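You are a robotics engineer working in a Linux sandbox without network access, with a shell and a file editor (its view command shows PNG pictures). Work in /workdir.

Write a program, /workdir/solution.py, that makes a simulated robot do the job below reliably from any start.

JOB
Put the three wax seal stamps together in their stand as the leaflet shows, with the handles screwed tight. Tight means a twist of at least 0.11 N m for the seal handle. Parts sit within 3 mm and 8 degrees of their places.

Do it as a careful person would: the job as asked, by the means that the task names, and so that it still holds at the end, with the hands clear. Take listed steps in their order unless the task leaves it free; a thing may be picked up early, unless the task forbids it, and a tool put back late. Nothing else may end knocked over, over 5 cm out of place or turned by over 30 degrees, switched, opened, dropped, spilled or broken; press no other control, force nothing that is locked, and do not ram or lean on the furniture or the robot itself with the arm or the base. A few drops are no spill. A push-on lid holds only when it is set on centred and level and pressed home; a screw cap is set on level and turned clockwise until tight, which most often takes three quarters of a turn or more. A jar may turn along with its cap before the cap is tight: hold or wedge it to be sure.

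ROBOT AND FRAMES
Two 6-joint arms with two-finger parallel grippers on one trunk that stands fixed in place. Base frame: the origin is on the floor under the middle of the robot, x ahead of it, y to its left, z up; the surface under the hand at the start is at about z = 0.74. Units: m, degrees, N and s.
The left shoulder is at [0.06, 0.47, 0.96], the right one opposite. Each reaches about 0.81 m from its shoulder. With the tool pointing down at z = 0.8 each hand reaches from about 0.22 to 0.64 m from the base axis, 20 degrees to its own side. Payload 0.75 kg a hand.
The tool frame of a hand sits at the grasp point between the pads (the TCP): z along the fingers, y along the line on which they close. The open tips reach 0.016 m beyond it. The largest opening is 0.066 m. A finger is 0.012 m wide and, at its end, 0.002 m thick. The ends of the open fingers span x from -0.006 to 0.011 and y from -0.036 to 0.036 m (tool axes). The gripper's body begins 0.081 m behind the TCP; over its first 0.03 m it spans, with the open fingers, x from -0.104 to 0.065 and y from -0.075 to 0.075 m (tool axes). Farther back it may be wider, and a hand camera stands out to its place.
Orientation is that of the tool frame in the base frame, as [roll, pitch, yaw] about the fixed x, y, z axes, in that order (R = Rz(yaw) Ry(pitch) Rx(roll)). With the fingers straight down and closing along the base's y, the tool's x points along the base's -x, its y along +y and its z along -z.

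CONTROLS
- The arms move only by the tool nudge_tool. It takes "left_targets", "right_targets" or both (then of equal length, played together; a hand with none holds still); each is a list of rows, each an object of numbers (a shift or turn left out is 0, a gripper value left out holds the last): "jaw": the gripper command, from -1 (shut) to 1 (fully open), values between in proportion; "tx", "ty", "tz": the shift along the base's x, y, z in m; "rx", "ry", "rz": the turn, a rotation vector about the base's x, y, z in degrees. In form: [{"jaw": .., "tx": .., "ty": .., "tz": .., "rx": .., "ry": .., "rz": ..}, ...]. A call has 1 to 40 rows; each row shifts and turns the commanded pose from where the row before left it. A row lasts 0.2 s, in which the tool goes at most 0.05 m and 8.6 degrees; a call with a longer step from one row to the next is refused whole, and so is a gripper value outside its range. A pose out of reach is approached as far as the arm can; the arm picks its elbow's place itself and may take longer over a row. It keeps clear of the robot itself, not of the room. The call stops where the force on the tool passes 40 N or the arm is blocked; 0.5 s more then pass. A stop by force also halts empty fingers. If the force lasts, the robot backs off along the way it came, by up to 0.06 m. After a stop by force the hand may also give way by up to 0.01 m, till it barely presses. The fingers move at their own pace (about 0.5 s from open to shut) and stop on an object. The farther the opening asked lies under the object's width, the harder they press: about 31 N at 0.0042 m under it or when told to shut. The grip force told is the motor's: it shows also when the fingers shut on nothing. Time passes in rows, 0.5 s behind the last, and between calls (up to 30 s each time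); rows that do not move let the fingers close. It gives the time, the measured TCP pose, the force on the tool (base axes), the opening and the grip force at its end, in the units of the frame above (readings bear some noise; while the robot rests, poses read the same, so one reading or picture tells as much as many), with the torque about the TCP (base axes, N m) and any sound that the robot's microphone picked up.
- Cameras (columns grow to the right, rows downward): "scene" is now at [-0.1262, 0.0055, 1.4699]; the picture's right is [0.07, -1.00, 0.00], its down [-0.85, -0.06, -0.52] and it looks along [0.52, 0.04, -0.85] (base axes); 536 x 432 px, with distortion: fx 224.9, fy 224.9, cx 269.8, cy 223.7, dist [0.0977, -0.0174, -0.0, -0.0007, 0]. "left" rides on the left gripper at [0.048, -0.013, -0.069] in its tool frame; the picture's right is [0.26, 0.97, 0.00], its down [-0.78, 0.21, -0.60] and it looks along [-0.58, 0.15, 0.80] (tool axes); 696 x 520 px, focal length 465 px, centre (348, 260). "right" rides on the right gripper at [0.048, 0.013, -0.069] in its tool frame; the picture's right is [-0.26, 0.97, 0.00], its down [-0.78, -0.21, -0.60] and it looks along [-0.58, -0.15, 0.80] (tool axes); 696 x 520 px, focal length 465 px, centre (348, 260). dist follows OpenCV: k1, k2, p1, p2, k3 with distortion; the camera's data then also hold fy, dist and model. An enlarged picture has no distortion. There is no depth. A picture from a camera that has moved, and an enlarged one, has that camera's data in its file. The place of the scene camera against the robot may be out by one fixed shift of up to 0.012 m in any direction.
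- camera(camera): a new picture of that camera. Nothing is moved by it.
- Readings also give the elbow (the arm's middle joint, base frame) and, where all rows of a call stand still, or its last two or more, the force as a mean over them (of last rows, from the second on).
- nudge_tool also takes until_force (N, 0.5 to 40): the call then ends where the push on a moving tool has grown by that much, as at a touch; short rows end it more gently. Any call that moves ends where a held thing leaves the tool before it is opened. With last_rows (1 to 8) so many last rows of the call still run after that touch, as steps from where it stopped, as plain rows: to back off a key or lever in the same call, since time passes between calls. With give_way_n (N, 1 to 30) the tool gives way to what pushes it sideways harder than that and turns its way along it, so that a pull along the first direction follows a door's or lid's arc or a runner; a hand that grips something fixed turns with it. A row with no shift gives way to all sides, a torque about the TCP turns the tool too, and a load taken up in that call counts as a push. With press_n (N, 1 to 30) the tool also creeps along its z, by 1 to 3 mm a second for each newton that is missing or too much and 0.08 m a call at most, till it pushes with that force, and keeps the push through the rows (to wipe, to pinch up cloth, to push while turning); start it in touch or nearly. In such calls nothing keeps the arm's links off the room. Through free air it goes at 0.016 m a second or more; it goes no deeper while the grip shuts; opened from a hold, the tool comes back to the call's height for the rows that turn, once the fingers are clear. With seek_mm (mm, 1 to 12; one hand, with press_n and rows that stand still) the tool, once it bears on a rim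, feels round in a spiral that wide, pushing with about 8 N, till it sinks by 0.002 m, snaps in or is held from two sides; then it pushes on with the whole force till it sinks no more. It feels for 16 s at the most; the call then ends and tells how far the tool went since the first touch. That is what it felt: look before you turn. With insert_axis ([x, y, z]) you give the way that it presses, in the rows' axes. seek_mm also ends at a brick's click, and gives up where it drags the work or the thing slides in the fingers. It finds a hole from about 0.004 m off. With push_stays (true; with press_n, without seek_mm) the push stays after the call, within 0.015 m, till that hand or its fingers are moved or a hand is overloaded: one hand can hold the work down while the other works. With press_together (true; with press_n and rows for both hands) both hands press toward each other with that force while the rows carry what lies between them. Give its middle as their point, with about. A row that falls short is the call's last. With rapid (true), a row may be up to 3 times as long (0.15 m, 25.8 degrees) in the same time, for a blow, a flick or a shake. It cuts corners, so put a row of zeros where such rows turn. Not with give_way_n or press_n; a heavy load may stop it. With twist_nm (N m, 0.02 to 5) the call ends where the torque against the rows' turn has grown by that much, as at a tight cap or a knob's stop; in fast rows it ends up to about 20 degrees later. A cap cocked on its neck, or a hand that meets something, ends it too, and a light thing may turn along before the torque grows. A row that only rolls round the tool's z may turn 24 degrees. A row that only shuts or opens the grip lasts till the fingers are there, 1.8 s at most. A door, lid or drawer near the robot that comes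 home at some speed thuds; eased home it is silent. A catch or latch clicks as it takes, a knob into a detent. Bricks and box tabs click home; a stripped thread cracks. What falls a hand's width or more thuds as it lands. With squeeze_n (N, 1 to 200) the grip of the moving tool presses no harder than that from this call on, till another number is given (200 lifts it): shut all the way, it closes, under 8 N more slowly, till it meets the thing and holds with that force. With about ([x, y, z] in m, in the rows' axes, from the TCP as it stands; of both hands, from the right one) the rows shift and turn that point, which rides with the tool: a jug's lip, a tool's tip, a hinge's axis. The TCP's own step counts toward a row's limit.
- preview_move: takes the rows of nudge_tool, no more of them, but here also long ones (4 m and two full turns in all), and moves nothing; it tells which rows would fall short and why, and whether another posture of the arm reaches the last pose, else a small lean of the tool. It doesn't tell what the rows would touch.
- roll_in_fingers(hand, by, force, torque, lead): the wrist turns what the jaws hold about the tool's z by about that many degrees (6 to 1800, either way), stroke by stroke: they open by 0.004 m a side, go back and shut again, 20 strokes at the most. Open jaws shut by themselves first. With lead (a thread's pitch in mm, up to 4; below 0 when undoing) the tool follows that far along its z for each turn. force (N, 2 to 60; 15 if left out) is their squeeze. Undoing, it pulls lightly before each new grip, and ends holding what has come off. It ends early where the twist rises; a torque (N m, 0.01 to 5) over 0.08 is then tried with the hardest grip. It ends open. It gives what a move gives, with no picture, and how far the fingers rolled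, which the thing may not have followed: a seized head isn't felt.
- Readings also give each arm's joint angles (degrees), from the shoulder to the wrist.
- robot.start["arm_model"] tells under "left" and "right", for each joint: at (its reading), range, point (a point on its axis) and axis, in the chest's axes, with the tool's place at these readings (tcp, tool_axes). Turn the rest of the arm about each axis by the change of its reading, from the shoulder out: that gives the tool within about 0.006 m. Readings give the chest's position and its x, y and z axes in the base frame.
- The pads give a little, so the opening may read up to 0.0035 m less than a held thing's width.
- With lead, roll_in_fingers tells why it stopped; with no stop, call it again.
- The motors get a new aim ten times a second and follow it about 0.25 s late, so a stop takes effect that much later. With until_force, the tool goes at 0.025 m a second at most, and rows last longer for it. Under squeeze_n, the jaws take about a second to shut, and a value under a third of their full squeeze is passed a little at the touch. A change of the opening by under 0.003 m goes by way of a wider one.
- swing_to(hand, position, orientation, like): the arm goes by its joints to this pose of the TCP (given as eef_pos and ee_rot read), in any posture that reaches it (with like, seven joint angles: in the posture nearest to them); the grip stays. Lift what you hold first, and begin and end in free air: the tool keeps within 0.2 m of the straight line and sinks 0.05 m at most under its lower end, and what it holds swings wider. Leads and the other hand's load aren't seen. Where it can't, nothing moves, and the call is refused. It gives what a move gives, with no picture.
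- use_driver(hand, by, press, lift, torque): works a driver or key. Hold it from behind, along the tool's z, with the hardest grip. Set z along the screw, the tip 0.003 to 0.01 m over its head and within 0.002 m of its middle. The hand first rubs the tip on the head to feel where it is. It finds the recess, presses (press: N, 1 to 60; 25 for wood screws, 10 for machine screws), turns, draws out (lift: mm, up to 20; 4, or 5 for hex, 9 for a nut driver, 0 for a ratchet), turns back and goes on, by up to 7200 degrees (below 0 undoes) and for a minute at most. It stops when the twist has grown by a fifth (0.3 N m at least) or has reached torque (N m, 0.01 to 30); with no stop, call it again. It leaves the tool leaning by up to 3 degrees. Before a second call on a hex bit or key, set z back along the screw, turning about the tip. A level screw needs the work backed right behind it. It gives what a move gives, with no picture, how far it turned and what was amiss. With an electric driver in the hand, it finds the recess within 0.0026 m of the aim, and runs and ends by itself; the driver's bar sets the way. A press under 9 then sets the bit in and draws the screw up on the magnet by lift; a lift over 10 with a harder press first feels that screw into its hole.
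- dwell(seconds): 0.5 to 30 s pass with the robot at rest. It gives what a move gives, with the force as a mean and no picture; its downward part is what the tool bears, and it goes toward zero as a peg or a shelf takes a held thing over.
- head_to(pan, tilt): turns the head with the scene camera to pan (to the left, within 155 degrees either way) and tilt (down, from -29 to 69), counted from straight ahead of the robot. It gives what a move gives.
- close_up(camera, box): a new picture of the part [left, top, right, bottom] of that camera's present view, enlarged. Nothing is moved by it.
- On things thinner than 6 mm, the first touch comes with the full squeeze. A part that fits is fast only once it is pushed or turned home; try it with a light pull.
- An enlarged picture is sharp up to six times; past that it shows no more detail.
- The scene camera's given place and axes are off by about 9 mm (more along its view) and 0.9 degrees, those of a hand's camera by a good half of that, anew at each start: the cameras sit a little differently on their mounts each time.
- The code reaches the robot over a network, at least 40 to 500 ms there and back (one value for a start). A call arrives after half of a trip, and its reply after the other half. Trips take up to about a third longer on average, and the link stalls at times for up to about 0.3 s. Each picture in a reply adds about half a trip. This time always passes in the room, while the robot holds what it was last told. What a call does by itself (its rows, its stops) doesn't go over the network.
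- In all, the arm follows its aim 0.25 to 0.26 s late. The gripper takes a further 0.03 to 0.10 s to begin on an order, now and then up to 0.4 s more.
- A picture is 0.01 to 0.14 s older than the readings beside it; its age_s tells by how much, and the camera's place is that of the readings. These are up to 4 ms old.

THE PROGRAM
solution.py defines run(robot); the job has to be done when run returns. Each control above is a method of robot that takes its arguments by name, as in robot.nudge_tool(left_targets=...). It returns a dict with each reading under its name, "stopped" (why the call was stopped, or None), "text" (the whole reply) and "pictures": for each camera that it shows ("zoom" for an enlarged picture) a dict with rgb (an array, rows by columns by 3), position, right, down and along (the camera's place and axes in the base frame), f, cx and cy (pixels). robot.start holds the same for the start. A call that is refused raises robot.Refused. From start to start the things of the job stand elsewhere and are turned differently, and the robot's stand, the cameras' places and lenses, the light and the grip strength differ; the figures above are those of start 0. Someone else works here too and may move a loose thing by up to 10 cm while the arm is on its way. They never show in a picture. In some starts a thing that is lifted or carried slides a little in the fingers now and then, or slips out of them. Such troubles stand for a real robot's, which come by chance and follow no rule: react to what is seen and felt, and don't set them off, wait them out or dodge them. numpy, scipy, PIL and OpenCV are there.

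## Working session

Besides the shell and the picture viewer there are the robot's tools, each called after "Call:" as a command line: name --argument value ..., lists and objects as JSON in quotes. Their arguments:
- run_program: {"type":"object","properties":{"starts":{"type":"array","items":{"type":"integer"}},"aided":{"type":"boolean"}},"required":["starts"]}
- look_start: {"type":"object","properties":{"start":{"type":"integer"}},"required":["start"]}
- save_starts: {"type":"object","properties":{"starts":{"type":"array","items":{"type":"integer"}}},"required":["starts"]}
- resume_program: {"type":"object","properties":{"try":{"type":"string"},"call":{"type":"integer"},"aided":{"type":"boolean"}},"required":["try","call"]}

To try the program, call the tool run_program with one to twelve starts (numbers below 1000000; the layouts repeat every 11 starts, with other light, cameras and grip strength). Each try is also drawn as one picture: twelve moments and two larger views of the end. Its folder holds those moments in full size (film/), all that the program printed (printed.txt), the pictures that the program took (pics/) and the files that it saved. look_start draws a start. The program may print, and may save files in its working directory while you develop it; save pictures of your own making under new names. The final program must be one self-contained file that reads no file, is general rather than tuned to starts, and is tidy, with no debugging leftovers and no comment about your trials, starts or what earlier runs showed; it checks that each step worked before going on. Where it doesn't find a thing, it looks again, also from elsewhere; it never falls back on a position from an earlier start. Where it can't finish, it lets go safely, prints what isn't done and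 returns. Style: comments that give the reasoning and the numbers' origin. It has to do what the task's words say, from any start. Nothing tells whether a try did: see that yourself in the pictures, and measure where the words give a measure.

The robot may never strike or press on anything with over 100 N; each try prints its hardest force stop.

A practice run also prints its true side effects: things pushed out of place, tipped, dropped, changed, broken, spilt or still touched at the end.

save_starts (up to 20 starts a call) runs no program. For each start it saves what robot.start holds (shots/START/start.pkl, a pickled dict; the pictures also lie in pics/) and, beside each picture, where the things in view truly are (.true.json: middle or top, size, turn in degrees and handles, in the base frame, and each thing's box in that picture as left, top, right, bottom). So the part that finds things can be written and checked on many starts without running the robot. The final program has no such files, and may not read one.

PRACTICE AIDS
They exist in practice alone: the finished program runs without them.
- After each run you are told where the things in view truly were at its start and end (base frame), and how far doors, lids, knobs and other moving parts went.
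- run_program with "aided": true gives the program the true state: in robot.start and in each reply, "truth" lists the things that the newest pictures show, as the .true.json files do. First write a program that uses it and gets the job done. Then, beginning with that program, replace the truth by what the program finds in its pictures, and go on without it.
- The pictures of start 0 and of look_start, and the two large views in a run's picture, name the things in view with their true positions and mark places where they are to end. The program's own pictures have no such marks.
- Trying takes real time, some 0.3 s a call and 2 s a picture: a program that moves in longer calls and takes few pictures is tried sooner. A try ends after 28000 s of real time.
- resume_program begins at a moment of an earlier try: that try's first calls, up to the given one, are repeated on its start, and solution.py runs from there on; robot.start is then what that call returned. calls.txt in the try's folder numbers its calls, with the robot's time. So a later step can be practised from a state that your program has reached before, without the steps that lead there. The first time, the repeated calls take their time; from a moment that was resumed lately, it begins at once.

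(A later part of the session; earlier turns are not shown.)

```bash
cd /workdir && cat src/c_things.py src/d_belief.py src/f_world.py
```

```text
# ---------------------------------------------------------------- the things of the job
# Sizes are in mm, measured in enlarged pictures. Each thing's frame stands in the middle of its
# underside, z up its axis. The stand's x points away from its label, that is, away from the robot.

TABLE = 0.74
BOARD_TOP, STAND_TOP, POCKET_FLOOR = 9 * MM, 22 * MM, 16 * MM
BOSS, STUD = 21 * MM, 42 * MM   # heights on a die: where the collar comes to rest, and the stud's tip
COLLAR_LENGTH = 13 * MM


def hexagon(across_flats):
    return circle(across_flats / np.sqrt(3), 6) @ rz(np.pi / 2)[:2, :2].T


def grown(polygon, by):
    side = unit(np.roll(polygon, -1, 0) - polygon)
    after = np.c_[side[:, 1], -side[:, 0]]
    before = np.roll(after, 1, 0)
    return polygon + by * (after + before) / (1 + np.sum(after * before, 1))[:, None]


def slab(length, width, low, high, rounding=0, at=(0, 0)):
    """An obstacle: an upright prism with rounded corners, as its middle, half sizes and corner radius."""
    return np.array([*at, (low + high) / 2, length / 2, width / 2, (high - low) / 2, rounding]) * MM


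def post(radius, low, high, at=(0, 0)):
    return slab(2 * radius, 2 * radius, low, high, radius, at)


class Kind:
    """How a thing looks, what room it takes, how it can come to rest, and where it is gripped.

    `rests` pairs each way of lying on a level surface with the turn after which it looks the same.
    Parts are gripped on a round stretch, `grip` up their axis, where they are `width` thick, by fingers
    that lean up to `slant` against that axis. Let go with a tilt of `sway`, a part rights itself.
    """

    def __init__(self, name, shape, solids, rests=((np.eye(3), 0),), tint=None, period=0, grip=0, width=0, slant=180, sway=0):
        self.name, self.shape, self.solids, self.tint = name, shape, np.array(solids), tint
        self.period, self.grip, self.width = period * DEG, grip * MM, width * MM
        self.slant, self.sway = slant * DEG, sway * DEG
        self.middle = (shape.points.min(0) + shape.points.max(0)) / 2
        self.rests = [(self.resting(R), repeat) for R, repeat in rests]

    def resting(self, R):
        """Its pose when turned by R, with its middle over the origin and its lowest point at height 0."""
        return pose(R, np.r_[-(R @ self.middle)[:2], -(self.shape.points @ R[2]).min()])


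def die_kind(name, outline, period, base):
    shape = (Shape().block([ring(outline * MM, z * MM) for z in (0.2, 11.8)])
             .turned([(8, 11.8), (8, 20.9)]).turned([(4, 20.9), (4, 40.3), (3.1, 42)]))
    # It may stand, lean on an edge, or lie on a face (90 degrees) or on the stud's tip (about 106).
    ways = [(22, side) for side in range(0, period, min(45, period // 2))] + [(98, side) for side in range(0, period, 90)]
    rests = [(np.eye(3), period * DEG)] + [(ry(tilt * DEG) @ rz(side * DEG), 360 * DEG) for tilt, side in ways]
    kind = Kind(f"{name} die", shape, [base, post(8, 12, 21), post(4, 21, 42)], rests, "gold", period,
                grip=32, width=8, slant=95, sway=20)
    kind.outline = outline * MM
    return kind


def handle_kind(colour, tint):
    profile = [(8.75, 0), (8.75, 10.5), (7.3, 20), (13.75, 42), (13.75, 63), (13.2, 65), (8.4, 69.5), (4.6, 72)]
    shape = Shape().turned(profile[:3]).mark(ring(circle(4.3 * MM), 0), -UP).turned(profile[2:], creases=False)
    return Kind(f"{colour} handle", shape, [post(9, 0, 28), post(13.75, 28, 72)],
                [(np.eye(3), 0), (ry(86 * DEG), 360 * DEG)], tint, grip=50, width=27.5)


def collar_kind():
    hole = circle(4.5 * MM)
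    shape = Shape().turned([(9, 0), (9, 13)]).mark(ring(hole, COLLAR_LENGTH), UP).mark(ring(hole, 0), -UP)
    return Kind("collar", shape, [post(9, 0, 13)], [(np.eye(3), 0), (ry(90 * DEG), 180 * DEG)],
                grip=10.3, width=18, sway=24)


# The leaflet's three stamps, from left to right: the pocket's place along the stand, the die and the handle.
STAMPS = [(60 * MM, die_kind("square", rectangle(24, 24), 90, slab(24, 24, 0, 12)), handle_kind("red", "red")),
          (0.0, die_kind("hexagonal", hexagon(25.6), 60, post(14.8, 0, 12)), handle_kind("teal", "teal")),
          (-60 * MM, die_kind("oblong", rectangle(19, 34), 180, slab(19, 34, 0, 12)), handle_kind("yellow", "gold"))]


def stand_kind():
    # The rounded top edges show 0.9 mm below the top. A pocket is 0.6 mm wider all round than its
    # die, and has a lead-in of 1.6 mm.
    shape = Shape().block([ring(rectangle(64, 196) * MM, z * MM) for z in (0, 21.1)])
    for y, die, _ in STAMPS:
        wall = grown(die.outline, 0.6 * MM) + [0, y]
        shape.sink(ring(grown(wall, 1.6 * MM), 21.9 * MM), ring(wall, 20.3 * MM), ring(wall, POCKET_FLOOR))
    label = np.array([[-32.2, y, z] for y, z in ((40.1, 7.8), (-40.1, 7.8), (-40.1, 19), (40.1, 19))])
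    shape.mark(label * MM, np.array([-1, 0, 0]))
    corner_blocks = [slab(82, 34, 0, 8, at=(0, y)) for y in (90, -90)]
    return Kind("stand", shape, [slab(64, 196, 0, 22)] + corner_blocks)


def board_kind():
    pegs = [(35, 225), (5, 165), (-55, 165), (60, -165), (-20, -225), (-55, -165)]
    shape = Shape().block([ring(rectangle(200, 530) * MM, z) for z in (0, BOARD_TOP)])
    return Kind("board", shape, [slab(200, 530, 0, 9)] + [post(3.5, 9, 17, peg) for peg in pegs])


def leaflet_kind():
    shape = Shape().block([ring(rectangle(1, 420) * MM, z * MM) for z in (0, 306)])
    frame = np.array([(-0.6, y, z) for y, z in ((202, 8), (-202, 8), (-202, 280), (202, 280))])
    shape.mark(frame * MM, np.array([-1, 0, 0]))
    return Kind("leaflet", shape, [slab(4, 420, 0, 306)], [(ry(29.5 * DEG), 0)])


STAND, BOARD, LEAFLET, COLLAR = stand_kind(), board_kind(), leaflet_kind(), collar_kind()
BOARD_FROM_STAND = pose(p=(-25 * MM, 0, -BOARD_TOP))


# ---------------------------------------------------------------- the hand, in the tool frame

FINGERTIP = 16.8 * MM


def finger_shape(opening):
    """Both fingers, as far back as the hand's camera sees them."""
    shape = Shape()
    for side in (1, -1):
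        rings = []
        for z, (x0, x1), (y0, y1) in ((-25 * MM, (-16.6, 16.4), (4.06, 20.4)), (FINGERTIP, (-1.7, 8.3), (0, 1.6))):
            corners = np.array([(x1, y0), (x1, y1), (x0, y1), (x0, y0)]) * MM + [0, opening / 2]
            rings.append(ring((corners * [1, side])[::side], z))
        shape.block(rings)
    real = (shape.points[shape.edges[:, :2], 2] > 0).any(1)   # the cut at the back is no edge
    shape.edges, shape.crease, shape.owner, shape.mouth = (
        a[real] for a in (shape.edges, shape.crease, shape.owner, shape.mouth))
    return shape


def finger_mask(opening):
    """Both fingers at full length and a little too large, to keep their edges out of other things' fits."""
    sections = np.array([(-60, -30, 30, 4, 34), (-25, -18, 18, 3.3, 21.5), (17.6, -2.5, 9.1, -0.5, 2.4)]) * MM
    shape = Shape()
    for side in (1, -1):
        rings = [ring(((np.array([(x1, y0), (x1, y1), (x0, y1), (x0, y0)]) + [0, opening / 2]) * [1, side])[::side], z)
                 for z, x0, x1, y0, y1 in sections]
        shape.block(rings[:2]).block(rings[1:])
    return shape


# ---------------------------------------------------------------- what is known, and how well

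def covariance(shift, turn, axes=np.eye(3), about=np.zeros(3)):
    """Of a pose that may be off by so much along and round those axes, which meet at `about` from its origin."""
    A = np.zeros((6, 6))
    A[:3, :3] = axes * np.broadcast_to(shift, 3)
    A[3:, 3:] = axes * np.broadcast_to(turn, 3)
    A[:3, 3:] = np.cross(about, A[3:, 3:].T).T
    return A @ A.T


class Belief:
    """A Kalman filter over named vectors and poses: the robot's own errors and the things' places.

    Every sighting ties a camera to a thing, so the arms get calibrated while they work.
    """

    def __init__(self):
        self.value, self.rows, self.P = {}, {}, np.zeros((0, 0))

    def put(self, key, value, doubt):
        """Sets an unknown and its covariance, forgetting what was known of it."""
        if key not in self.rows:
            self.rows[key] = slice(len(self.P), len(self.P) + len(doubt))
            self.P = np.pad(self.P, (0, len(doubt)))
        self.value[key] = np.array(value, float)
        self.P[self.rows[key]] = self.P[:, self.rows[key]] = 0
        self.loosen(key, doubt)

    def loosen(self, key, doubt):
        self.P[self.rows[key], self.rows[key]] += doubt

    def fade(self, key, keep, doubt):
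        """Lets a passing error decay towards zero and be replaced by a new one."""
        self.value[key] = keep * self.value[key]
        self.P[self.rows[key]] *= keep
        self.P[:, self.rows[key]] *= keep
        self.loosen(key, (1 - keep ** 2) * doubt)

    @staticmethod
    def _moved(value, d):
        return nudged(value, d) if value.ndim == 2 else value + d

    def expect(self, relation):
        """For a function from the values to a pose: that pose, its Jacobian and its covariance."""
        asked = _Asked(self.value)
        T = relation(asked)
        J = np.zeros((6, len(self.P)))
        for key in asked.keys:
            rows = self.rows[key]
            for row, d in enumerate(1e-5 * np.eye(rows.stop - rows.start), rows.start):
                J[:, row] = change(relation({**self.value, key: self._moved(self.value[key], d)}), T) / 1e-5
        return T, J, J @ self.P @ J.T + covariance(0.03 * MM, 0.02 * DEG)

    def learn(self, relation, shift, doubt):
        """Takes in that the relation's pose lies `shift` off the expected one, with the covariance `doubt`."""
        T, J, S = self.expect(relation)
        link, weight = self.P @ J.T, np.linalg.inv(S + doubt)
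        learned = nudged(T, S @ weight @ shift)
        for _ in range(2):   # twice, as the first errors are too large to be linear
            step = link @ np.linalg.solve(S, change(learned, relation(self.value)))
            self.value = {key: self._moved(value, step[self.rows[key]]) for key, value in self.value.items()}
        self.P -= link @ weight @ link.T
        self.P = (self.P + self.P.T) / 2


class _Asked:
    """Notes which values a relation depends on."""

    def __init__(self, values):
        self.values, self.keys = values, set()

    def __getitem__(self, key):
        self.keys.add(key)
        return self.values[key]


# ---------------------------------------------------------------- things and sightings

class Thing:
    """Something whose pose is believed relative to its base: the table, another thing, or an arm."""

    def __init__(self, belief, kind):
        self.belief, self.kind, self.shape = belief, kind, kind.shape
        self.base, self.found, self.failed_grips = None, False, []

    def __str__(self):
        return self.kind.name

    def put(self, base, T, doubt):
        self.base, self.found = base, True
        self.belief.put(self, T, doubt)

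    @property
    def loose(self):
        return self.found and self.base is None

    @property
    def local(self):
        return self.belief.value[self]

    def pose(self, values=None):
        values = values or self.belief.value
        if self.base is None:
            return shifted(values[self], UP * values["table"])
        return self.base.pose(values) @ values[self]


class Shot:
    """A picture, with its camera's pose as a function of what is believed."""

    def __init__(self, view, camera, arm=None):
        self.view, self.camera, self.arm = view, camera, arm


class World:
    """The robot's cameras and what they have shown."""

    def __init__(self, robot):
        self.link, self.belief = Link(robot), Belief()
        self.stand, self.board, self.leaflet = (Thing(self.belief, kind) for kind in (STAND, BOARD, LEAFLET))
        self.dies = [Thing(self.belief, die) for _, die, _ in STAMPS]
        self.collars = [Thing(self.belief, COLLAR) for _ in STAMPS]
        self.handles = [Thing(self.belief, handle) for _, _, handle in STAMPS]
        self.parts = self.dies + self.collars + self.handles
        self.arms = [Arm(self.link, self.belief, name) for name in ("left", "right")]
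        self.belief.put("table", [TABLE], np.array([[(3 * MM) ** 2]]))
        self.belief.put("scene", np.eye(4), covariance(8 * MM, 0.7 * DEG))
        for arm in self.arms:
            told = View(robot.start["pictures"][arm.name]).told
            arm.told_mount = inv(forward(arm.shoulder, arm.q)) @ told
            self.belief.put((arm.name, "mount"), arm.told_mount, covariance(5 * MM, 0.4 * DEG))

    @property
    def things(self):
        """All whose place is known."""
        return [thing for thing in [self.stand, self.board, self.leaflet] + self.parts if thing.found]

    @property
    def table(self):
        return float(self.belief.value["table"][0])

    def picture(self, camera, zoom=1):
        if zoom == 1:
            return View(self.link.call("camera", camera=camera)["pictures"][camera])
        middle = np.array(self.link.robot.start["pictures"][camera]["rgb"].shape[1::-1]) / 2
        box = np.r_[middle * (1 - 1 / zoom), middle * (1 + 1 / zoom)].astype(int).tolist()
        return View(self.link.call("close_up", camera=camera, box=box)["pictures"]["zoom"])

    def overlook(self, points):
        """The scene camera's sharpest view of all these points, from as many enlargements as that takes."""
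        whole = self.link.call("camera", camera="scene")["pictures"]["scene"]
        axes = np.array([whole["right"], whole["down"], whole["along"]])
        lens = np.array([[whole["f"], 0, whole["cx"]], [0, whole.get("fy", whole["f"]), whole["cy"]], [0, 0, 1]])
        pixels = cv2.projectPoints((points - whole["position"]) @ axes.T, np.zeros(3), np.zeros(3), lens,
                                   np.array(whole.get("dist", [0] * 5), float))[0][:, 0]
        size = np.array(whole["rgb"].shape[1::-1])
        tile = np.ceil(size / 6)
        low, high = pixels.min(0).clip(0, size), pixels.max(0).clip(0, size)
        counts = np.ceil((high - low) / (tile - 4)).astype(int).clip(1)
        pictures = []
        for k in np.ndindex(*counts):
            corner = ((low + high - tile) / 2 + (k - (counts - 1) / 2) * (tile - 4)).clip(0, size - tile)
            box = np.r_[corner, corner + tile].astype(int).tolist()
            pictures.append(self.link.call("close_up", camera="scene", box=box)["pictures"]["zoom"])
        view = View(stitched(pictures))
        return Shot(view, lambda values: view.told @ values["scene"])

    def find_mount(self, arm):
        """Finds where the hand's camera truly sits, from its view of the fingers at two openings."""
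        sights = []
        for width in (50 * MM, 14 * MM):
            Move(arm).open(width).run()
            sights.append((self.picture(arm.name), finger_shape(arm.width)))

        def relation(values):
            return inv(values[arm.name, "mount"])

        T, _, S = self.belief.expect(relation)
        view, shape = sights[0]
        found = max((view.slide(shape, shifted(T, UP * depth * MM), 90, blur=6) for depth in range(-12, 13, 4)),
                    key=lambda found: found[0])[1]
        fit = fit_pose(sights, pose(T[:3, :3], found[:3, 3]), np.linalg.inv(S), (16, 12, 8, 6, 4, 3, 2, 1.5, 1.5),
                       expected=T)
        if fit.support > 0.4:
            self.belief.learn(relation, fit.shift, fit.doubt)
        return fit.support > 0.4

    def shoot(self, arm, zoom=1):
        """A picture from a hand's camera."""
        view = self.picture(arm.name, zoom)
        q = inverse(arm.shoulder, view.told @ inv(arm.told_mount))
        # The arm's error is taken to change once its joints have gone some 20 degrees, or 5 at the shoulder.
        gone = norm((q - arm.last_seen) / np.array([10, 10, 20, 40, 20, 40]) / DEG)
        self.belief.fade((arm.name, "wander"), np.exp(-0.03 - gone), arm.WANDER)
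        arm.last_seen = q
        return Shot(view, lambda v: forward(arm.shoulder, q + arm.error(v)) @ v[arm.name, "mount"], arm)

    def relation(self, shot, thing):
        if shot.arm is not None and thing.base is shot.arm:
            return lambda values: inv(values[shot.arm.name, "mount"]) @ values[thing]
        return lambda values: inv(shot.camera(values)) @ thing.pose(values)

    def in_front(self, shot, thing):
        """The shapes that may hide some of the thing, with their poses in the camera's frame."""
        values, view = self.belief.value, shot.view
        pixels = view.project(apply(self.relation(shot, thing)(values), thing.shape.points))
        low, high = pixels.min(0), pixels.max(0)
        others = []
        for other in self.things:
            if other is not thing and other is not self.leaflet:
                T = self.relation(shot, other)(values)
                points = apply(T, other.shape.points)
                pixels = view.project(points)
                if points[:, 2].max() > 0 and (pixels.max(0) > low).all() and (pixels.min(0) < high).all():
                    others.append((other.shape, T))
        return others + self.fingers(shot)

    def fingers(self, shot):
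        back = inv(shot.camera(self.belief.value))
        return [(finger_mask(arm.width), back @ arm.pose()) for arm in self.arms if arm is shot.arm or not arm.parked]

    def fit(self, shot, thing, tries):
        """Fits the thing to the shot, searching a little more widely than its place is in doubt."""
        T, _, known = self.belief.expect(self.relation(shot, thing))
        view, others = shot.view, self.in_front(shot, thing)
        points = view.outline(thing.shape, T, others, spacing=8)[0]
        if len(points) < 6:
            return Fit(T)
        middle = points.mean(0)
        S = known + covariance(1.5 * MM, 1.5 * DEG, about=middle - T[:3, 3])
        starts = [T]
        if tries:
            # Poses are drawn that differ in all but their place in the picture, which the slide finds.
            H = view.jacobian(np.array([middle, middle]), np.eye(2), T[:3, 3])
            reach = 3.5 * np.sqrt(np.linalg.eigvalsh(H @ S @ H.T)[-1]) + 3
            gain = S @ H.T @ np.linalg.inv(H @ S @ H.T + 0.01 * np.eye(2))
            draws = np.random.default_rng(0).standard_normal((tries, 6)) @ np.linalg.cholesky(S).T
            on_thing, found = apply(inv(T), middle), []
            for d in np.vstack([np.zeros(6), draws]):
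                d = d - gain @ H @ d
                score, slid = view.slide(thing.shape, nudged(T, d), reach, others, blur=3)
                ray = unit(apply(slid, on_thing))
                start = nudged(T, d + gain @ (view.project(ray) - view.project(middle)))
                here = apply(start, on_thing)
                found.append((score, shifted(start, ray * norm(here) - here)))
            starts += [start for _, start in sorted(found, key=lambda f: -f[0])[:2 + tries // 16]]
        fits = [fit_pose([(view, thing.shape)], start, np.linalg.inv(S), others=others, expected=T) for start in starts]
        for fit in fits:
            fit.doubt = fit.doubt + self.slack(thing.kind, T, middle)
            fit.surprise = float(fit.shift @ np.linalg.solve(known + fit.doubt, fit.shift))
        return max(fits, key=lambda fit: fit.support - 0.002 * fit.surprise)

    @staticmethod
    def slack(kind, T, middle):
        """What no number of edge points takes from a fit's doubt. Bevels and gloss make a part look up to
        1 % larger or smaller, that is, nearer or farther. A round part's spin doesn't show at all."""
        side, turn, depth = (0.12 * MM, 0.5 * DEG, 0.008) if kind.width else (0.3 * MM, 0.25 * DEG, 0.0025)
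        doubt = covariance(side, turn, about=middle - T[:3, 3])
        doubt[:3, :3] += np.outer(depth * middle, depth * middle)
        return doubt + covariance(0, [0, 0, 1], T[:3, :3]) * bool(kind.width and not kind.period)

    def see(self, shot, thing, least=0.3, tries=16):
        """Learns from the shot where the thing is. False if it isn't where it may be, None if that is out of sight."""
        fit = self.fit(shot, thing, tries)
        if fit.support < least or fit.count < 20:
            return False if fit.count >= 50 and fit.support < least / 2 else None
        if fit.surprise > 12:   # beyond chance: the thing has been nudged, or the arm has given
            self.belief.loosen(thing, covariance(0.7 * MM, 0.4 * DEG))
            if shot.arm:
                self.belief.loosen((shot.arm.name, "wander"), Arm.WANDER)
        self.belief.learn(self.relation(shot, thing), fit.shift, fit.doubt)
        return True
```

```bash
cd /workdir && cat src/g_find.py src/h_plan.py
```

```text
# ---------------------------------------------------------------- finding things whose place is unknown

WORK_AREA = np.array([[0.22, -0.42], [0.78, 0.48]])   # the table, as far as the hands can work on it


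def beyond(thing, point):
    """How far a point lies outside the stand or the board, seen from above; below 0 inside."""
    return float((np.abs(apply(inv(thing.pose()), point)[:2]) - thing.kind.solids[0, 3:5]).max())


def peaks(image, radius, least, most):
    """Pixels of the highest local maxima."""
    v, u = np.nonzero((image >= cv2.dilate(image, np.ones((2 * radius + 1,) * 2))) & (image > least))
    found = []
    for k in np.argsort(-image[v, u]):
        if len(found) < most and all(np.hypot(u[k] - a, v[k] - b) > radius for a, b in found):
            found.append((u[k], v[k]))
    return np.array(found, float)


class Sighting:
    """A way to explain a patch of a picture: a kind of thing in a pose, standing level or not."""

    def __init__(self, kind, T, level, score):
        self.kind, self.T, self.level, self.score = kind, T, level, score
        self.middle = apply(T, kind.middle)


class Search:
    """Goes through one shot for things, trying each in every way that it may rest."""

    def __init__(self, world, shot):
        self.world, self.shot, self.view = world, shot, shot.view
        self.tints = {name: self.view.tint(name) for name in ("red", "teal", "gold")}
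        self.grey = np.percentile(self.view.tone[::4, ::4, 2], 25)
        self.take_stock()

    def take_stock(self):
        """Notes where the camera is, and what the known things account for in the picture."""
        world, view = self.world, self.view
        self.camera, self.table = self.shot.camera(world.belief.value), world.table
        self.back = inv(self.camera)
        self.known = {thing: (thing.shape, self.back @ thing.pose()) for thing in world.things}
        for fingers in world.fingers(self.shot):
            view.free[view.silhouette(*fingers)] = 0
        self.explained = np.zeros_like(view.free)
        for shape, T in self.known.values():
            for u, v in view.outline(shape, T, spacing=1.5)[1].round().astype(int).tolist():
                cv2.circle(self.explained, (u, v), 2, 1, -1)

    def on_level(self, pixel, z):
        ray = np.concatenate([(pixel - self.view.centre) / self.view.f, np.ones_like(pixel[..., :1])], -1)
        ray = ray @ self.camera[:3, :3].T
        return self.camera[:3, 3] + ray * (z - self.camera[2, 3]) / np.minimum(ray[..., 2:], -1e-3)

    def rested(self, kind, rest, pixel):
        """The resting pose moved to where its middle shows at that pixel, on whatever surface is there."""
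        height = apply(rest, kind.middle)[2]
        level = self.table + (BOARD_TOP if kind is STAND else 0)
        if kind.width:
            for thing, top in ((self.world.board, BOARD_TOP), (self.world.stand, BOARD_TOP + STAND_TOP)):
                # On top its middle can't overhang, and below it can't reach into the edge.
                on, below = (beyond(thing, self.on_level(pixel, z + height)) for z in (self.table + top, level))
                if on < 0 or on < 9 * MM - below:
                    level = self.table + top
        return shifted(rest, np.r_[self.on_level(pixel, level + height)[:2], level])

    def doubt(self, kind, T, level, shift):
        tilt = 0.3 * DEG if level else 8 * DEG
        sure = level and not (kind.width and abs(beyond(self.world.board, T[:3, 3])) < 12 * MM)
        return covariance([shift, shift, 0.3 * MM if sure else 4 * MM], [tilt, tilt, 15 * DEG], about=T[:3, :3] @ kind.middle)

    def fitted(self, kind, T, level):
        view, turn = self.view, np.kron(np.eye(2), self.back[:3, :3])
        others = [known for thing, known in self.known.items() if thing is not self.world.leaflet
                  and (not thing.kind.width or norm(thing.pose()[:3, 3] - T[:3, 3]) < 0.15)]
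        prior = np.linalg.inv(turn @ self.doubt(kind, T, level, 20 * MM) @ turn.T)
        T = fit_pose([(view, kind.shape)], self.back @ T, prior, (4, 3, 2, 1.5, 1.2), others).T
        # Only edges that nothing else explains speak for it; the rest of its outline counts as chance.
        whole = view.outline(kind.shape, T, clip=not kind.width)[1]
        _, pixels, normals = view.outline(kind.shape, T, others)
        own = self.explained[tuple(pixels.round().astype(int).T[::-1])] == 0
        if own.sum() < 10:
            return Sighting(kind, self.camera @ T, level, 0.0)

        def share(points):   # lines that fall together, as on a rim seen edge on, count once
            return 1 / np.exp(-np.sum((points[:, None] - whole) ** 2, 2) / 6).sum(1).clip(1)

        strength = view.match(pixels[own], normals[own], 1.2)[1]
        score = 0.2 + (strength - 0.2) @ share(pixels[own]) / share(whole).sum()
        if kind.width:
            inside, edge, around = (view.silhouette(kind.shape, T, grow) for grow in (0, 2, 5))
            if kind.tint:   # it has to fill its colour's patch
                score *= self.tints[kind.tint][inside].mean() * (1 - self.tints[kind.tint][around & ~edge].mean())
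            else:           # steel mirrors wood on its sides, but its top is grey; wood lies 0.25 above that
                score *= np.clip((self.grey + 0.28 - np.percentile(view.tone[inside, 2], 20)) / 0.14, 0.3, 1)
                score *= 1 - sum(tint[inside].mean() for tint in self.tints.values())
        return Sighting(kind, self.camera @ T, level, score * (1 if level else 0.85))

    def slid(self, kind, rest, pixel, reach):
        score, T = self.view.slide(kind.shape, self.back @ self.rested(kind, rest, pixel), reach)
        return score, rest, self.view.project(apply(T, kind.middle))

    def sightings(self, kind, pixel, reach, yaws=None):
        """The best few poses of such a thing within `reach` pixels of that one."""
        found = []
        for number, (rest, repeat) in enumerate(kind.rests):
            slid = [self.slid(kind, pose(rz(yaw)) @ rest, pixel, reach)
                    for yaw in (np.arange(0, max(repeat - DEG, DEG), 15 * DEG) if yaws is None else yaws)]
            for score, turned, at in sorted(slid, key=lambda s: -s[0])[:2]:
                if score > 0.3:
                    at = self.slid(kind, turned, at, reach / 2)[2]   # again, as it is seen from there
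                    found.append(self.fitted(kind, self.rested(kind, turned, at), number == 0))
        return found

    def accept(self, thing, sighting):
        T = sighting.T
        if sighting.level:   # the fit has given a little where nothing can
            rest = pose(rz(heading(T[:3, 0]))) @ thing.kind.rests[0][0]
            T = self.rested(thing.kind, rest, self.view.project(apply(self.back, sighting.middle)))
        elif thing.kind is COLLAR and T[:3, 2] @ (T[:3, 3] - self.world.board.pose()[:3, 3]) < 0:
            # Its ends look alike. If it has tipped off the board, its top is the one that points away.
            T = T @ pose(ry(np.pi), UP * COLLAR_LENGTH)
        thing.put(None, shifted(T, -UP * self.table), self.doubt(thing.kind, T, sighting.level, 0.05))
        thing.found = bool(self.world.see(self.shot, thing, least=0.2, tries=0))
        self.take_stock()
        return thing.found

    def large(self, thing, xs):
        """Looks for the stand or the leaflet, which face the robot."""
        height = apply(thing.kind.rests[0][0], thing.kind.middle)[2]
        sightings = []
        for x, y in itertools.product(xs, (-0.15, 0, 0.15)):
            pixel = self.view.project(apply(self.back, (x, y, self.table + height)))
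            sightings += self.sightings(thing.kind, pixel, 120, np.arange(-24, 25, 2) * DEG)
        best = max(sightings, key=lambda s: s.score, default=None)
        if best and best.score > 0.35:
            self.accept(thing, best)

    def open_ground(self):
        """The pixels where a lost part may show: over the work area, and not on a known part or the leaflet."""
        pixels = np.dstack(np.meshgrid(np.arange(self.view.width), np.arange(self.view.height))).astype(np.float32)
        places = self.on_level(pixels, self.table + 0.02)[..., :2]
        ground = ((places > WORK_AREA[0]) & (places < WORK_AREA[1])).all(2) & (self.view.free > 0)
        for thing, known in self.known.items():
            if thing.kind.width or thing is self.world.leaflet:
                ground &= ~self.view.silhouette(*known)
        return ground

    def parts(self):
        """Looks for the parts whose place is unknown; the coloured ones first, as they may hide a collar."""
        distance = norm(self.on_level(self.view.centre, self.table) - self.camera[:3, 3])
        radius = int(np.clip(9 * MM * self.view.f / distance, 8, 40))   # a collar's, in pixels
        for tint in ("red", "teal", "gold", None):
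            lost = [part for part in self.world.parts if not part.found and part.kind.tint == tint]
            if not lost:
                continue
            if tint:
                seeds = peaks(cv2.GaussianBlur(self.tints[tint], (0, 0), radius) * self.open_ground(), 2 * radius, 0.3, 8)
            else:
                seeds = peaks(self.view.roundness(radius) * self.open_ground(), radius, 0.02, 40)
            sightings = [sighting for kind in dict.fromkeys(part.kind for part in lost) for seed in seeds
                         for sighting in self.sightings(kind, seed, (2.5 if tint else 1.6) * radius)]
            while sightings:
                best = sightings.pop(int(np.argmax([sighting.score for sighting in sightings])))
                part = next((part for part in lost if part.kind is best.kind and not part.found), None)
                if part and best.score > 0.2 and self.accept(part, best):
                    gaps = [norm(sighting.middle - best.middle) for sighting in sightings]
                    sightings = [s if gap > 45 * MM else self.fitted(s.kind, s.T, s.level)
                                 for s, gap in zip(sightings, gaps) if gap > 16 * MM]


# ---------------------------------------------------------------- room for the hand

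PAD = np.array([3, 0, 11]) * MM   # the middle of the fingers' pads, in the tool frame
APPROACH = 45 * MM                # how far the open hand comes and goes along its fingers
SPARE = 16 * MM                   # how much wider than a part the fingers open where there is room

# The stand lies beyond the reach of a hand that points straight down, so the hand leans. All its
# poses are taken from this grid of azimuths and leans, in which the fingers close level.
STEP = 7.5 * DEG
AZIMUTHS = np.arange(48) * STEP
LEANS = np.arange(-55, 76, 5) * DEG
GRID = leaning(AZIMUTHS[:, None], LEANS)

# Costs are in points: 1 is a mild drawback, as of a joint near its limit or a near miss.
TRANSFER = 3.0   # for setting a part down and picking it up again
BLOCKED = 6.0    # for a loose part that has to be moved away first
# Ways to take hold: how much wider than the part the fingers open, how far above the best place, and the cost.
HOLDS = [(SPARE, 0, 0), (7 * MM, 0, 1.5), (7 * MM, 2.5 * MM, 2.5), (7 * MM, 5 * MM, 4.0)]


def gripping(point, axes=GRID):
    return pose(axes, point - axes @ PAD)


def hand_balls(arm, opening):
    """The hand as balls in the tool frame: middle, radius, and the gap that is comfortable there."""
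    balls = [(x, y, -95, 16) for x in (-14, 14) for y in np.linspace(-62, 62, 7)]   # the fingers' rail
    balls += [(54, -14.5 * arm.sign, -78, 13), (36, -13 * arm.sign, -88, 8),        # the camera on its stalk
              (-85, 0, -115, 30), (-50, 0, -115, 22),                               # the block opposite
              (0, 0, -125, 40), (0, 0, -165, 42), (0, 0, -200, 50)]                 # motor and wrist
    sections = np.array([(-81, -27, 27, 0, 42), (-60, -29, 23, 4, 36), (-25, -16.6, 16.4, 4, 20.4), (16.8, -1.7, 8.3, 0, 1.6)])
    for z in (16.8, 11, 4, -4, -13, -25, -37, -49, -61, -72):
        x0, x1, y0, y1 = (np.interp(z, sections[:, 0], column) for column in sections.T[1:])
        skin = [(x, y1) for x in np.linspace(x0, x1, int((x1 - x0) / 9) + 2)]
        skin += itertools.product((x0, x1), (y0, (y0 + y1) / 2))
        balls += [(x, side * (y + opening / MM / 2), z, 0) for x, y in skin for side in (1, -1)]
    balls = np.array(balls) * MM
    # The fingertips' place is known best, as the camera watches them.
    return np.c_[balls, np.minimum(2 * MM + 0.12 * np.linalg.norm(balls[:, :3] - PAD, axis=1), 15 * MM)]


def sweeps(costs):
    """From the costs round a ring of azimuths (last axis), by how many steps the hand can turn clockwise."""
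    able = np.array([np.roll(costs < 3, k, -1) for k in range(17)])
    return np.logical_and.accumulate(able).sum(0) - 1


class Room:
    """What stands in the hands' way."""

    def __init__(self, world, without=None):
        self.table = world.table
        self.obstacles = {thing: (thing.kind.solids, thing.pose()) for thing in world.things
                          if thing is not without and thing.base not in world.arms}
        self.obstacles["robot"] = np.array([slab(420, 2000, 0, 830)]), np.eye(4)   # as far as it keeps its arms off
        self.movable = [part for part in world.parts if part.loose]

    def add_hand(self, arm):
        """Adds the other hand, with the room that it needs to draw back."""
        self.obstacles[arm] = np.array([slab(70, 110, -80, 20), slab(175, 155, -195, -65, at=(-20, 0)),
                                        slab(100, 100, -295, -150)]), arm.pose()
        return self

    def leeway(self, tools, balls):
        """For each obstacle and tool pose, the least gap as a share of the comfortable one, at most 1."""
        flat = tools.reshape(-1, 4, 4)
        points = balls[:, :3] @ flat[:, :3, :3].swapaxes(1, 2) + flat[:, None, :3, 3]
        radius, comfort = balls[:, 3], balls[:, 4]
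        shares = {"table": ((points[..., 2] - self.table - radius) / comfort).min(1)}
        low, high = points.min(0) - (radius + comfort)[:, None], points.max(0) + (radius + comfort)[:, None]
        for owner, (solids, T) in self.obstacles.items():
            for solid in solids:
                middle, extent = apply(T, solid[:3]), np.abs(T[:3, :3]) @ solid[3:6]
                near = ((low < middle + extent) & (high > middle - extent)).all(1)
                if near.any():
                    x, y, z = np.moveaxis(np.abs((points[:, near] - middle) @ T[:3, :3]) - solid[3:6], -1, 0)
                    beside = np.hypot((x + solid[6]).clip(0), (y + solid[6]).clip(0)) - solid[6]
                    gap = np.hypot(beside.clip(0), z.clip(0)) - radius[near]
                    shares[owner] = np.minimum(shares.get(owner, 1), (gap / comfort[near]).min(1))
        return {owner: share.clip(0, 1).reshape(tools.shape[:-2]) for owner, share in shares.items()}

    def crowding(self, arm, tools, opening, approach=APPROACH):
        """What each obstacle adds to the cost of coming to these tool poses."""
        way = backed(tools[..., None, :, :], approach * np.array([[0], [0.5], [1]]))
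        return {owner: np.where(share.min(-1) > 0.2, 4 * (1 - share.min(-1)) ** 2, BLOCKED if owner in self.movable else np.inf)
                for owner, share in self.leeway(way, hand_balls(arm, opening)).items()}

    def costs(self, arm, tools, opening, approach=APPROACH):
        """The cost of coming to each tool pose along the fingers, and of rising from it."""
        cost = np.array(arm.strain(tools) + 0.2 * arm.strain(backed(tools, approach))
                        + 0.2 * arm.strain(arm.raised(tools, approach)))
        able = np.isfinite(cost)
        if able.any():
            cost[able] += sum(self.crowding(arm, tools[able], opening, approach).values())
        return cost

    def route(self, arm, goal):
        """Legs up, across and down to the goal, as low as clears everything by 2 cm: what slips falls less."""
        balls = hand_balls(arm, arm.width)[:, :4]
        if arm.load:
            points = np.unique((apply(arm.load.local, arm.load.shape.points) / (5 * MM)).round(), axis=0) * 5 * MM
            balls = np.vstack([balls, np.c_[points, np.zeros(len(points))]])
        balls = np.c_[balls, np.full(len(balls), 20 * MM)]
        start, routes = arm.pose(), []
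        for height in max(start[2, 3], goal[2, 3]) + np.arange(16) * 15 * MM:
            a, b = (inverse(arm.shoulder, arm.raised(T, height - T[2, 3])).clip(*Arm.RANGE) for T in (start, goal))
            way = forward(arm.shoulder, np.linspace(a, b, 2 * len(arm.between(a, b)) + 1))
            routes.append((min(share.min() for share in self.leeway(way, balls).values()), a, b))
            if routes[-1][0] == 1:
                break
        _, a, b = max(routes, key=lambda route: route[0])
        corners = [inverse(arm.shoulder, start), a, b, inverse(arm.shoulder, goal)]
        return [arm.between(a, b) for a, b in zip(corners, corners[1:]) if np.abs(a - b).max() > 0.1 * DEG]

    def viewpoint(self, arm, target, azimuth, lean, distance=0.25):
        """A tool pose from which the hand's camera looks at the target, about as wished; None if there is none."""
        tools = pose(GRID, target - GRID @ apply(arm.told_mount, UP * distance))
        cost = (self.costs(arm, tools, OPENING, 0) + (wrap(AZIMUTHS[:, None] - azimuth) / (25 * DEG)) ** 2
                + ((LEANS - lean) / (20 * DEG)) ** 2)
        balls = hand_balls(arm, OPENING)
        balls[:, 4] = 30 * MM
        able = np.isfinite(cost)
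        if able.any():
            cost[able] += np.where(np.min(list(self.leeway(tools[able], balls).values()), 0) < 1, np.inf, 0)
        return tools[cheapest(cost)] if np.isfinite(cost.min()) else None

    def spots(self, avoid):
        """A few free places on the table between the robot and the board, where both arms work at ease."""
        places = np.array([(x, y, self.table) for x in np.arange(0.27, 0.42, 0.02) for y in np.arange(-0.3, 0.31, 0.02)])
        worth = -2 * np.abs(places[:, 1])
        for owner, share in self.leeway(pose(p=places), np.array([[0, 0, 5 * MM, 0, 0.1]])).items():
            if owner != "table":
                worth -= np.where(share < 0.45, np.inf, 2 * (1 - share) ** 2)
        for point in avoid:
            worth[np.linalg.norm((places - point)[:, :2], axis=1) < 0.14] -= 10
        spots = []
        while len(spots) < 5 and np.isfinite(worth.max()):
            spots.append(places[worth.argmax()])
            worth[np.linalg.norm(places - spots[-1], axis=1) < 0.07] = -np.inf
        return np.array(spots)


def cheapest(costs):
    return np.unravel_index(np.argmin(costs), costs.shape)


# ---------------------------------------------------------------- planning a part's way to its seat

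class Seat:
    """A part's place in the finished set: `local` on its base, which the part meets `entry` above there."""

    def __init__(self, parts, stand, below, local, entry, threaded=False):
        self.parts, self.kind, self.stand, self.below = parts, parts[0].kind, stand, below
        self.local, self.entry, self.threaded = pose(p=local), entry, threaded
        self.part, self.done, self.tries = None, False, 0
        self.turned = 0.0   # how far a handle has been screwed
        self.stack = [self] + (below.stack if below else [])   # this seat and those under it
        self.die = self.stack[-1]

    @property
    def base(self):
        return self.die.part if self.below else self.stand

    def pose(self, values=None):
        return (self.base or self.die).pose(values) @ self.local

    def mouth(self):
        return apply(self.pose(), UP * self.entry)


def grip_point(kind, T):
    """Where the pads meet a part; on a lying one, high enough to keep the fingertips off the ground."""
    point = apply(T, UP * kind.grip)
    point[2] = max(point[2], apply(T, kind.shape.points)[:, 2].min() + 10 * MM)
    return point


class Plan:
    """The next grip on a part, chosen by the cost of all that has to follow.

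    The lean of the fingers against the part's axis stays while it is held. Where no one grip suits
    both its present place and its seat, it is stood on a free spot and gripped again. A lying part is
    stood up by a change of lean, after being laid down nearer if that is needed.
    Tables of costs are indexed by spot, arm, azimuth and lean.
    """

    def __init__(self, world, part, seat, avoid=()):
        self.part, self.kind, self.seat, self.arms = part, part.kind, seat, world.arms
        self.room = Room(world, part)
        self.spots = self.room.spots([seat.pose()[:3, 3], *avoid])
        self.period = max(1, round(self.kind.period / STEP))
        T = part.pose()
        self.upright, self.lying = lean_of(T) < 5 * DEG, lean_of(T) > 60 * DEG
        self.first = heading(T[:3, 0] if self.upright else -T[:3, 2])   # the part's own azimuths count from here
        self.axis = rz(-self.first) @ T[:3, 2]
        self.sway = 0 if self.upright else self.kind.sway
        self.arm, self.axes, self.spare, self.rise, self.direct = None, None, SPARE, 0, False

        seating = self.table(seat.pose(), heading(seat.pose()[:3, 0]))
        seating += self.cramped(seating.swapaxes(1, 2)).swapaxes(1, 2)
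        self.seating = seating.reshape(2, -1, self.period, len(LEANS)).min(1)[:, np.arange(48) % self.period]
        upright = np.array([self.table(pose(p=spot)) for spot in self.spots])
        self.from_upright = TRANSFER + np.stack(
            [(np.roll(upright, -yaw, 2) + self.seating).min((1, 2, 3)) for yaw in range(48)], 1)
        self.standing = (upright.min(2) + self.from_upright.min(1)[:, None, None]).min(0)
        self.staging = self.standing_up(self.axis)
        if self.lying:
            self.rest = self.kind.resting(rz(-self.first) @ T[:3, :3])
            lying = np.array([self.table(shifted(self.rest, spot)) for spot in self.spots])
            self.from_lying = TRANSFER + np.stack(
                [(lying + self.askew(axis) + self.standing_up(axis)).min((1, 2, 3)) for axis in rz(AZIMUTHS) @ self.axis], 1)
            along, against = ((np.roll(lying, -side, 2) + self.from_lying[:, None, :, None]).min((0, 2))[:, None]
                              for side in (0, 24))
            self.staging = np.minimum(self.staging, np.where(np.cos(AZIMUTHS[:, None]) > 0, along, against))

    def choose(self, aside=False, filled=None):
        """Chooses the grip and returns its cost: for a move `aside` only, or with another seat `filled` first."""
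        self.direct = self.upright and not aside
        if filled:
            self.room.obstacles[filled] = filled.kind.solids, filled.pose()
        later = self.askew(self.axis) + (np.minimum(self.staging, self.seating) if self.direct else self.staging)
        for arm, axes in self.part.failed_grips:   # a grip that has failed is avoided, with those within 15 degrees
            later[self.arms.index(arm)] += 2 * np.exp(10 * (np.sum(rz(self.first) @ GRID * axes, (2, 3)) - 3))
        best = np.inf
        for spare, rise, cost in HOLDS:
            if cost + later.min() < best:
                costs = self.table(self.part.pose(), self.first, spare, rise) + cost + later
                arm, azimuth, lean = cheapest(costs)
                if costs.min() < best:
                    best, self.arm, self.axes = costs.min(), self.arms[arm], rz(self.first) @ GRID[azimuth, lean]
                    self.spare, self.rise = spare, rise
        self.room.obstacles.pop(filled, None)
        return best

    def table(self, T, first=0.0, spare=SPARE, rise=0.0):
        """The cost of each arm's grips on the part at T. At a middling lean the camera sees most."""
        tools = gripping(grip_point(self.kind, T) + UP * rise, rz(first) @ GRID)
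        costs = np.array([self.room.costs(arm, tools, self.kind.width + spare) for arm in self.arms])
        return costs + ((LEANS - 25 * DEG) / (50 * DEG)) ** 2

    def cramped(self, ring):
        """The cost of too little room to start a handle on its thread."""
        return np.interp(sweeps(ring) * STEP / DEG, (30, 45, 90), (20, 2, 0)) * self.seat.threaded

    @staticmethod
    def slant(axis):
        """Each grip's lean against a part's axis."""
        return wrap(LEANS + np.arctan2(axis[0] * np.cos(AZIMUTHS) + axis[1] * np.sin(AZIMUTHS), axis[2])[:, None])

    def askew(self, axis):
        """The cost of fingers that don't close square to the axis, or that meet a die's base."""
        off = np.arcsin(np.abs(GRID[..., 1] @ axis))
        return np.where((off < 25 * DEG) & (np.abs(self.slant(axis)) < self.kind.slant), (off / (10 * DEG)) ** 2, np.inf)

    def standing_up(self, axis):
        """The cost that follows each grip if the part is stood on a spot, if need be a little tilted."""
        tilt = (self.slant(axis)[..., None] - LEANS) / max(self.sway, 2.6 * DEG)
        cost = (self.standing[:, None, None] + np.where(np.abs(tilt) <= 1, tilt ** 2 * (self.sway > 0), np.inf)).min(-1)
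        return np.where(np.abs(GRID[..., 1] @ axis) < np.sin(8 * DEG), cost, np.inf)

    def grip(self):
        return gripping(grip_point(self.kind, self.part.pose()) + UP * self.rise, self.axes)

    def destination(self, local):
        """For the part held at `local`: where to put it, and whether that is its seat; None if nowhere."""
        yaws, options = pose(rz(AZIMUTHS), self.spots[:, None]), []
        for share in (0, -0.5, 0.5, -1, 1) if self.sway else (0,):
            options.append((yaws @ self.kind.resting(rot(local[1, :3] * share * self.sway)), self.from_upright + share ** 2))
        if self.lying:
            options.append((yaws @ self.rest, self.from_lying))
        if self.direct:
            options.append((self.seat.pose() @ pose(rz(AZIMUTHS[::self.period])), 0))
        best = np.inf, None, False
        for targets, later in options:
            cost, seated = self.room.costs(self.arm, targets @ inv(local), self.kind.width + SPARE), targets.ndim == 3
            cost += self.cramped(cost) if seated else np.minimum(later, 100)
            if cost.min() < best[0]:
                best = cost.min(), targets[cheapest(cost)], seated
        return best[1:]

    def blockers(self):
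        """The loose parts in the way of the grip, or of putting the part down."""
        grip = self.grip()
        local = inv(grip) @ self.part.pose()
        target = self.destination(local)[0]
        stations = [(grip, self.spare)] + ([] if target is None else [(target @ inv(local), SPARE)])
        return [owner for tool, spare in stations
                for owner, cost in self.room.crowding(self.arm, tool, self.kind.width + spare).items() if cost == BLOCKED]
```

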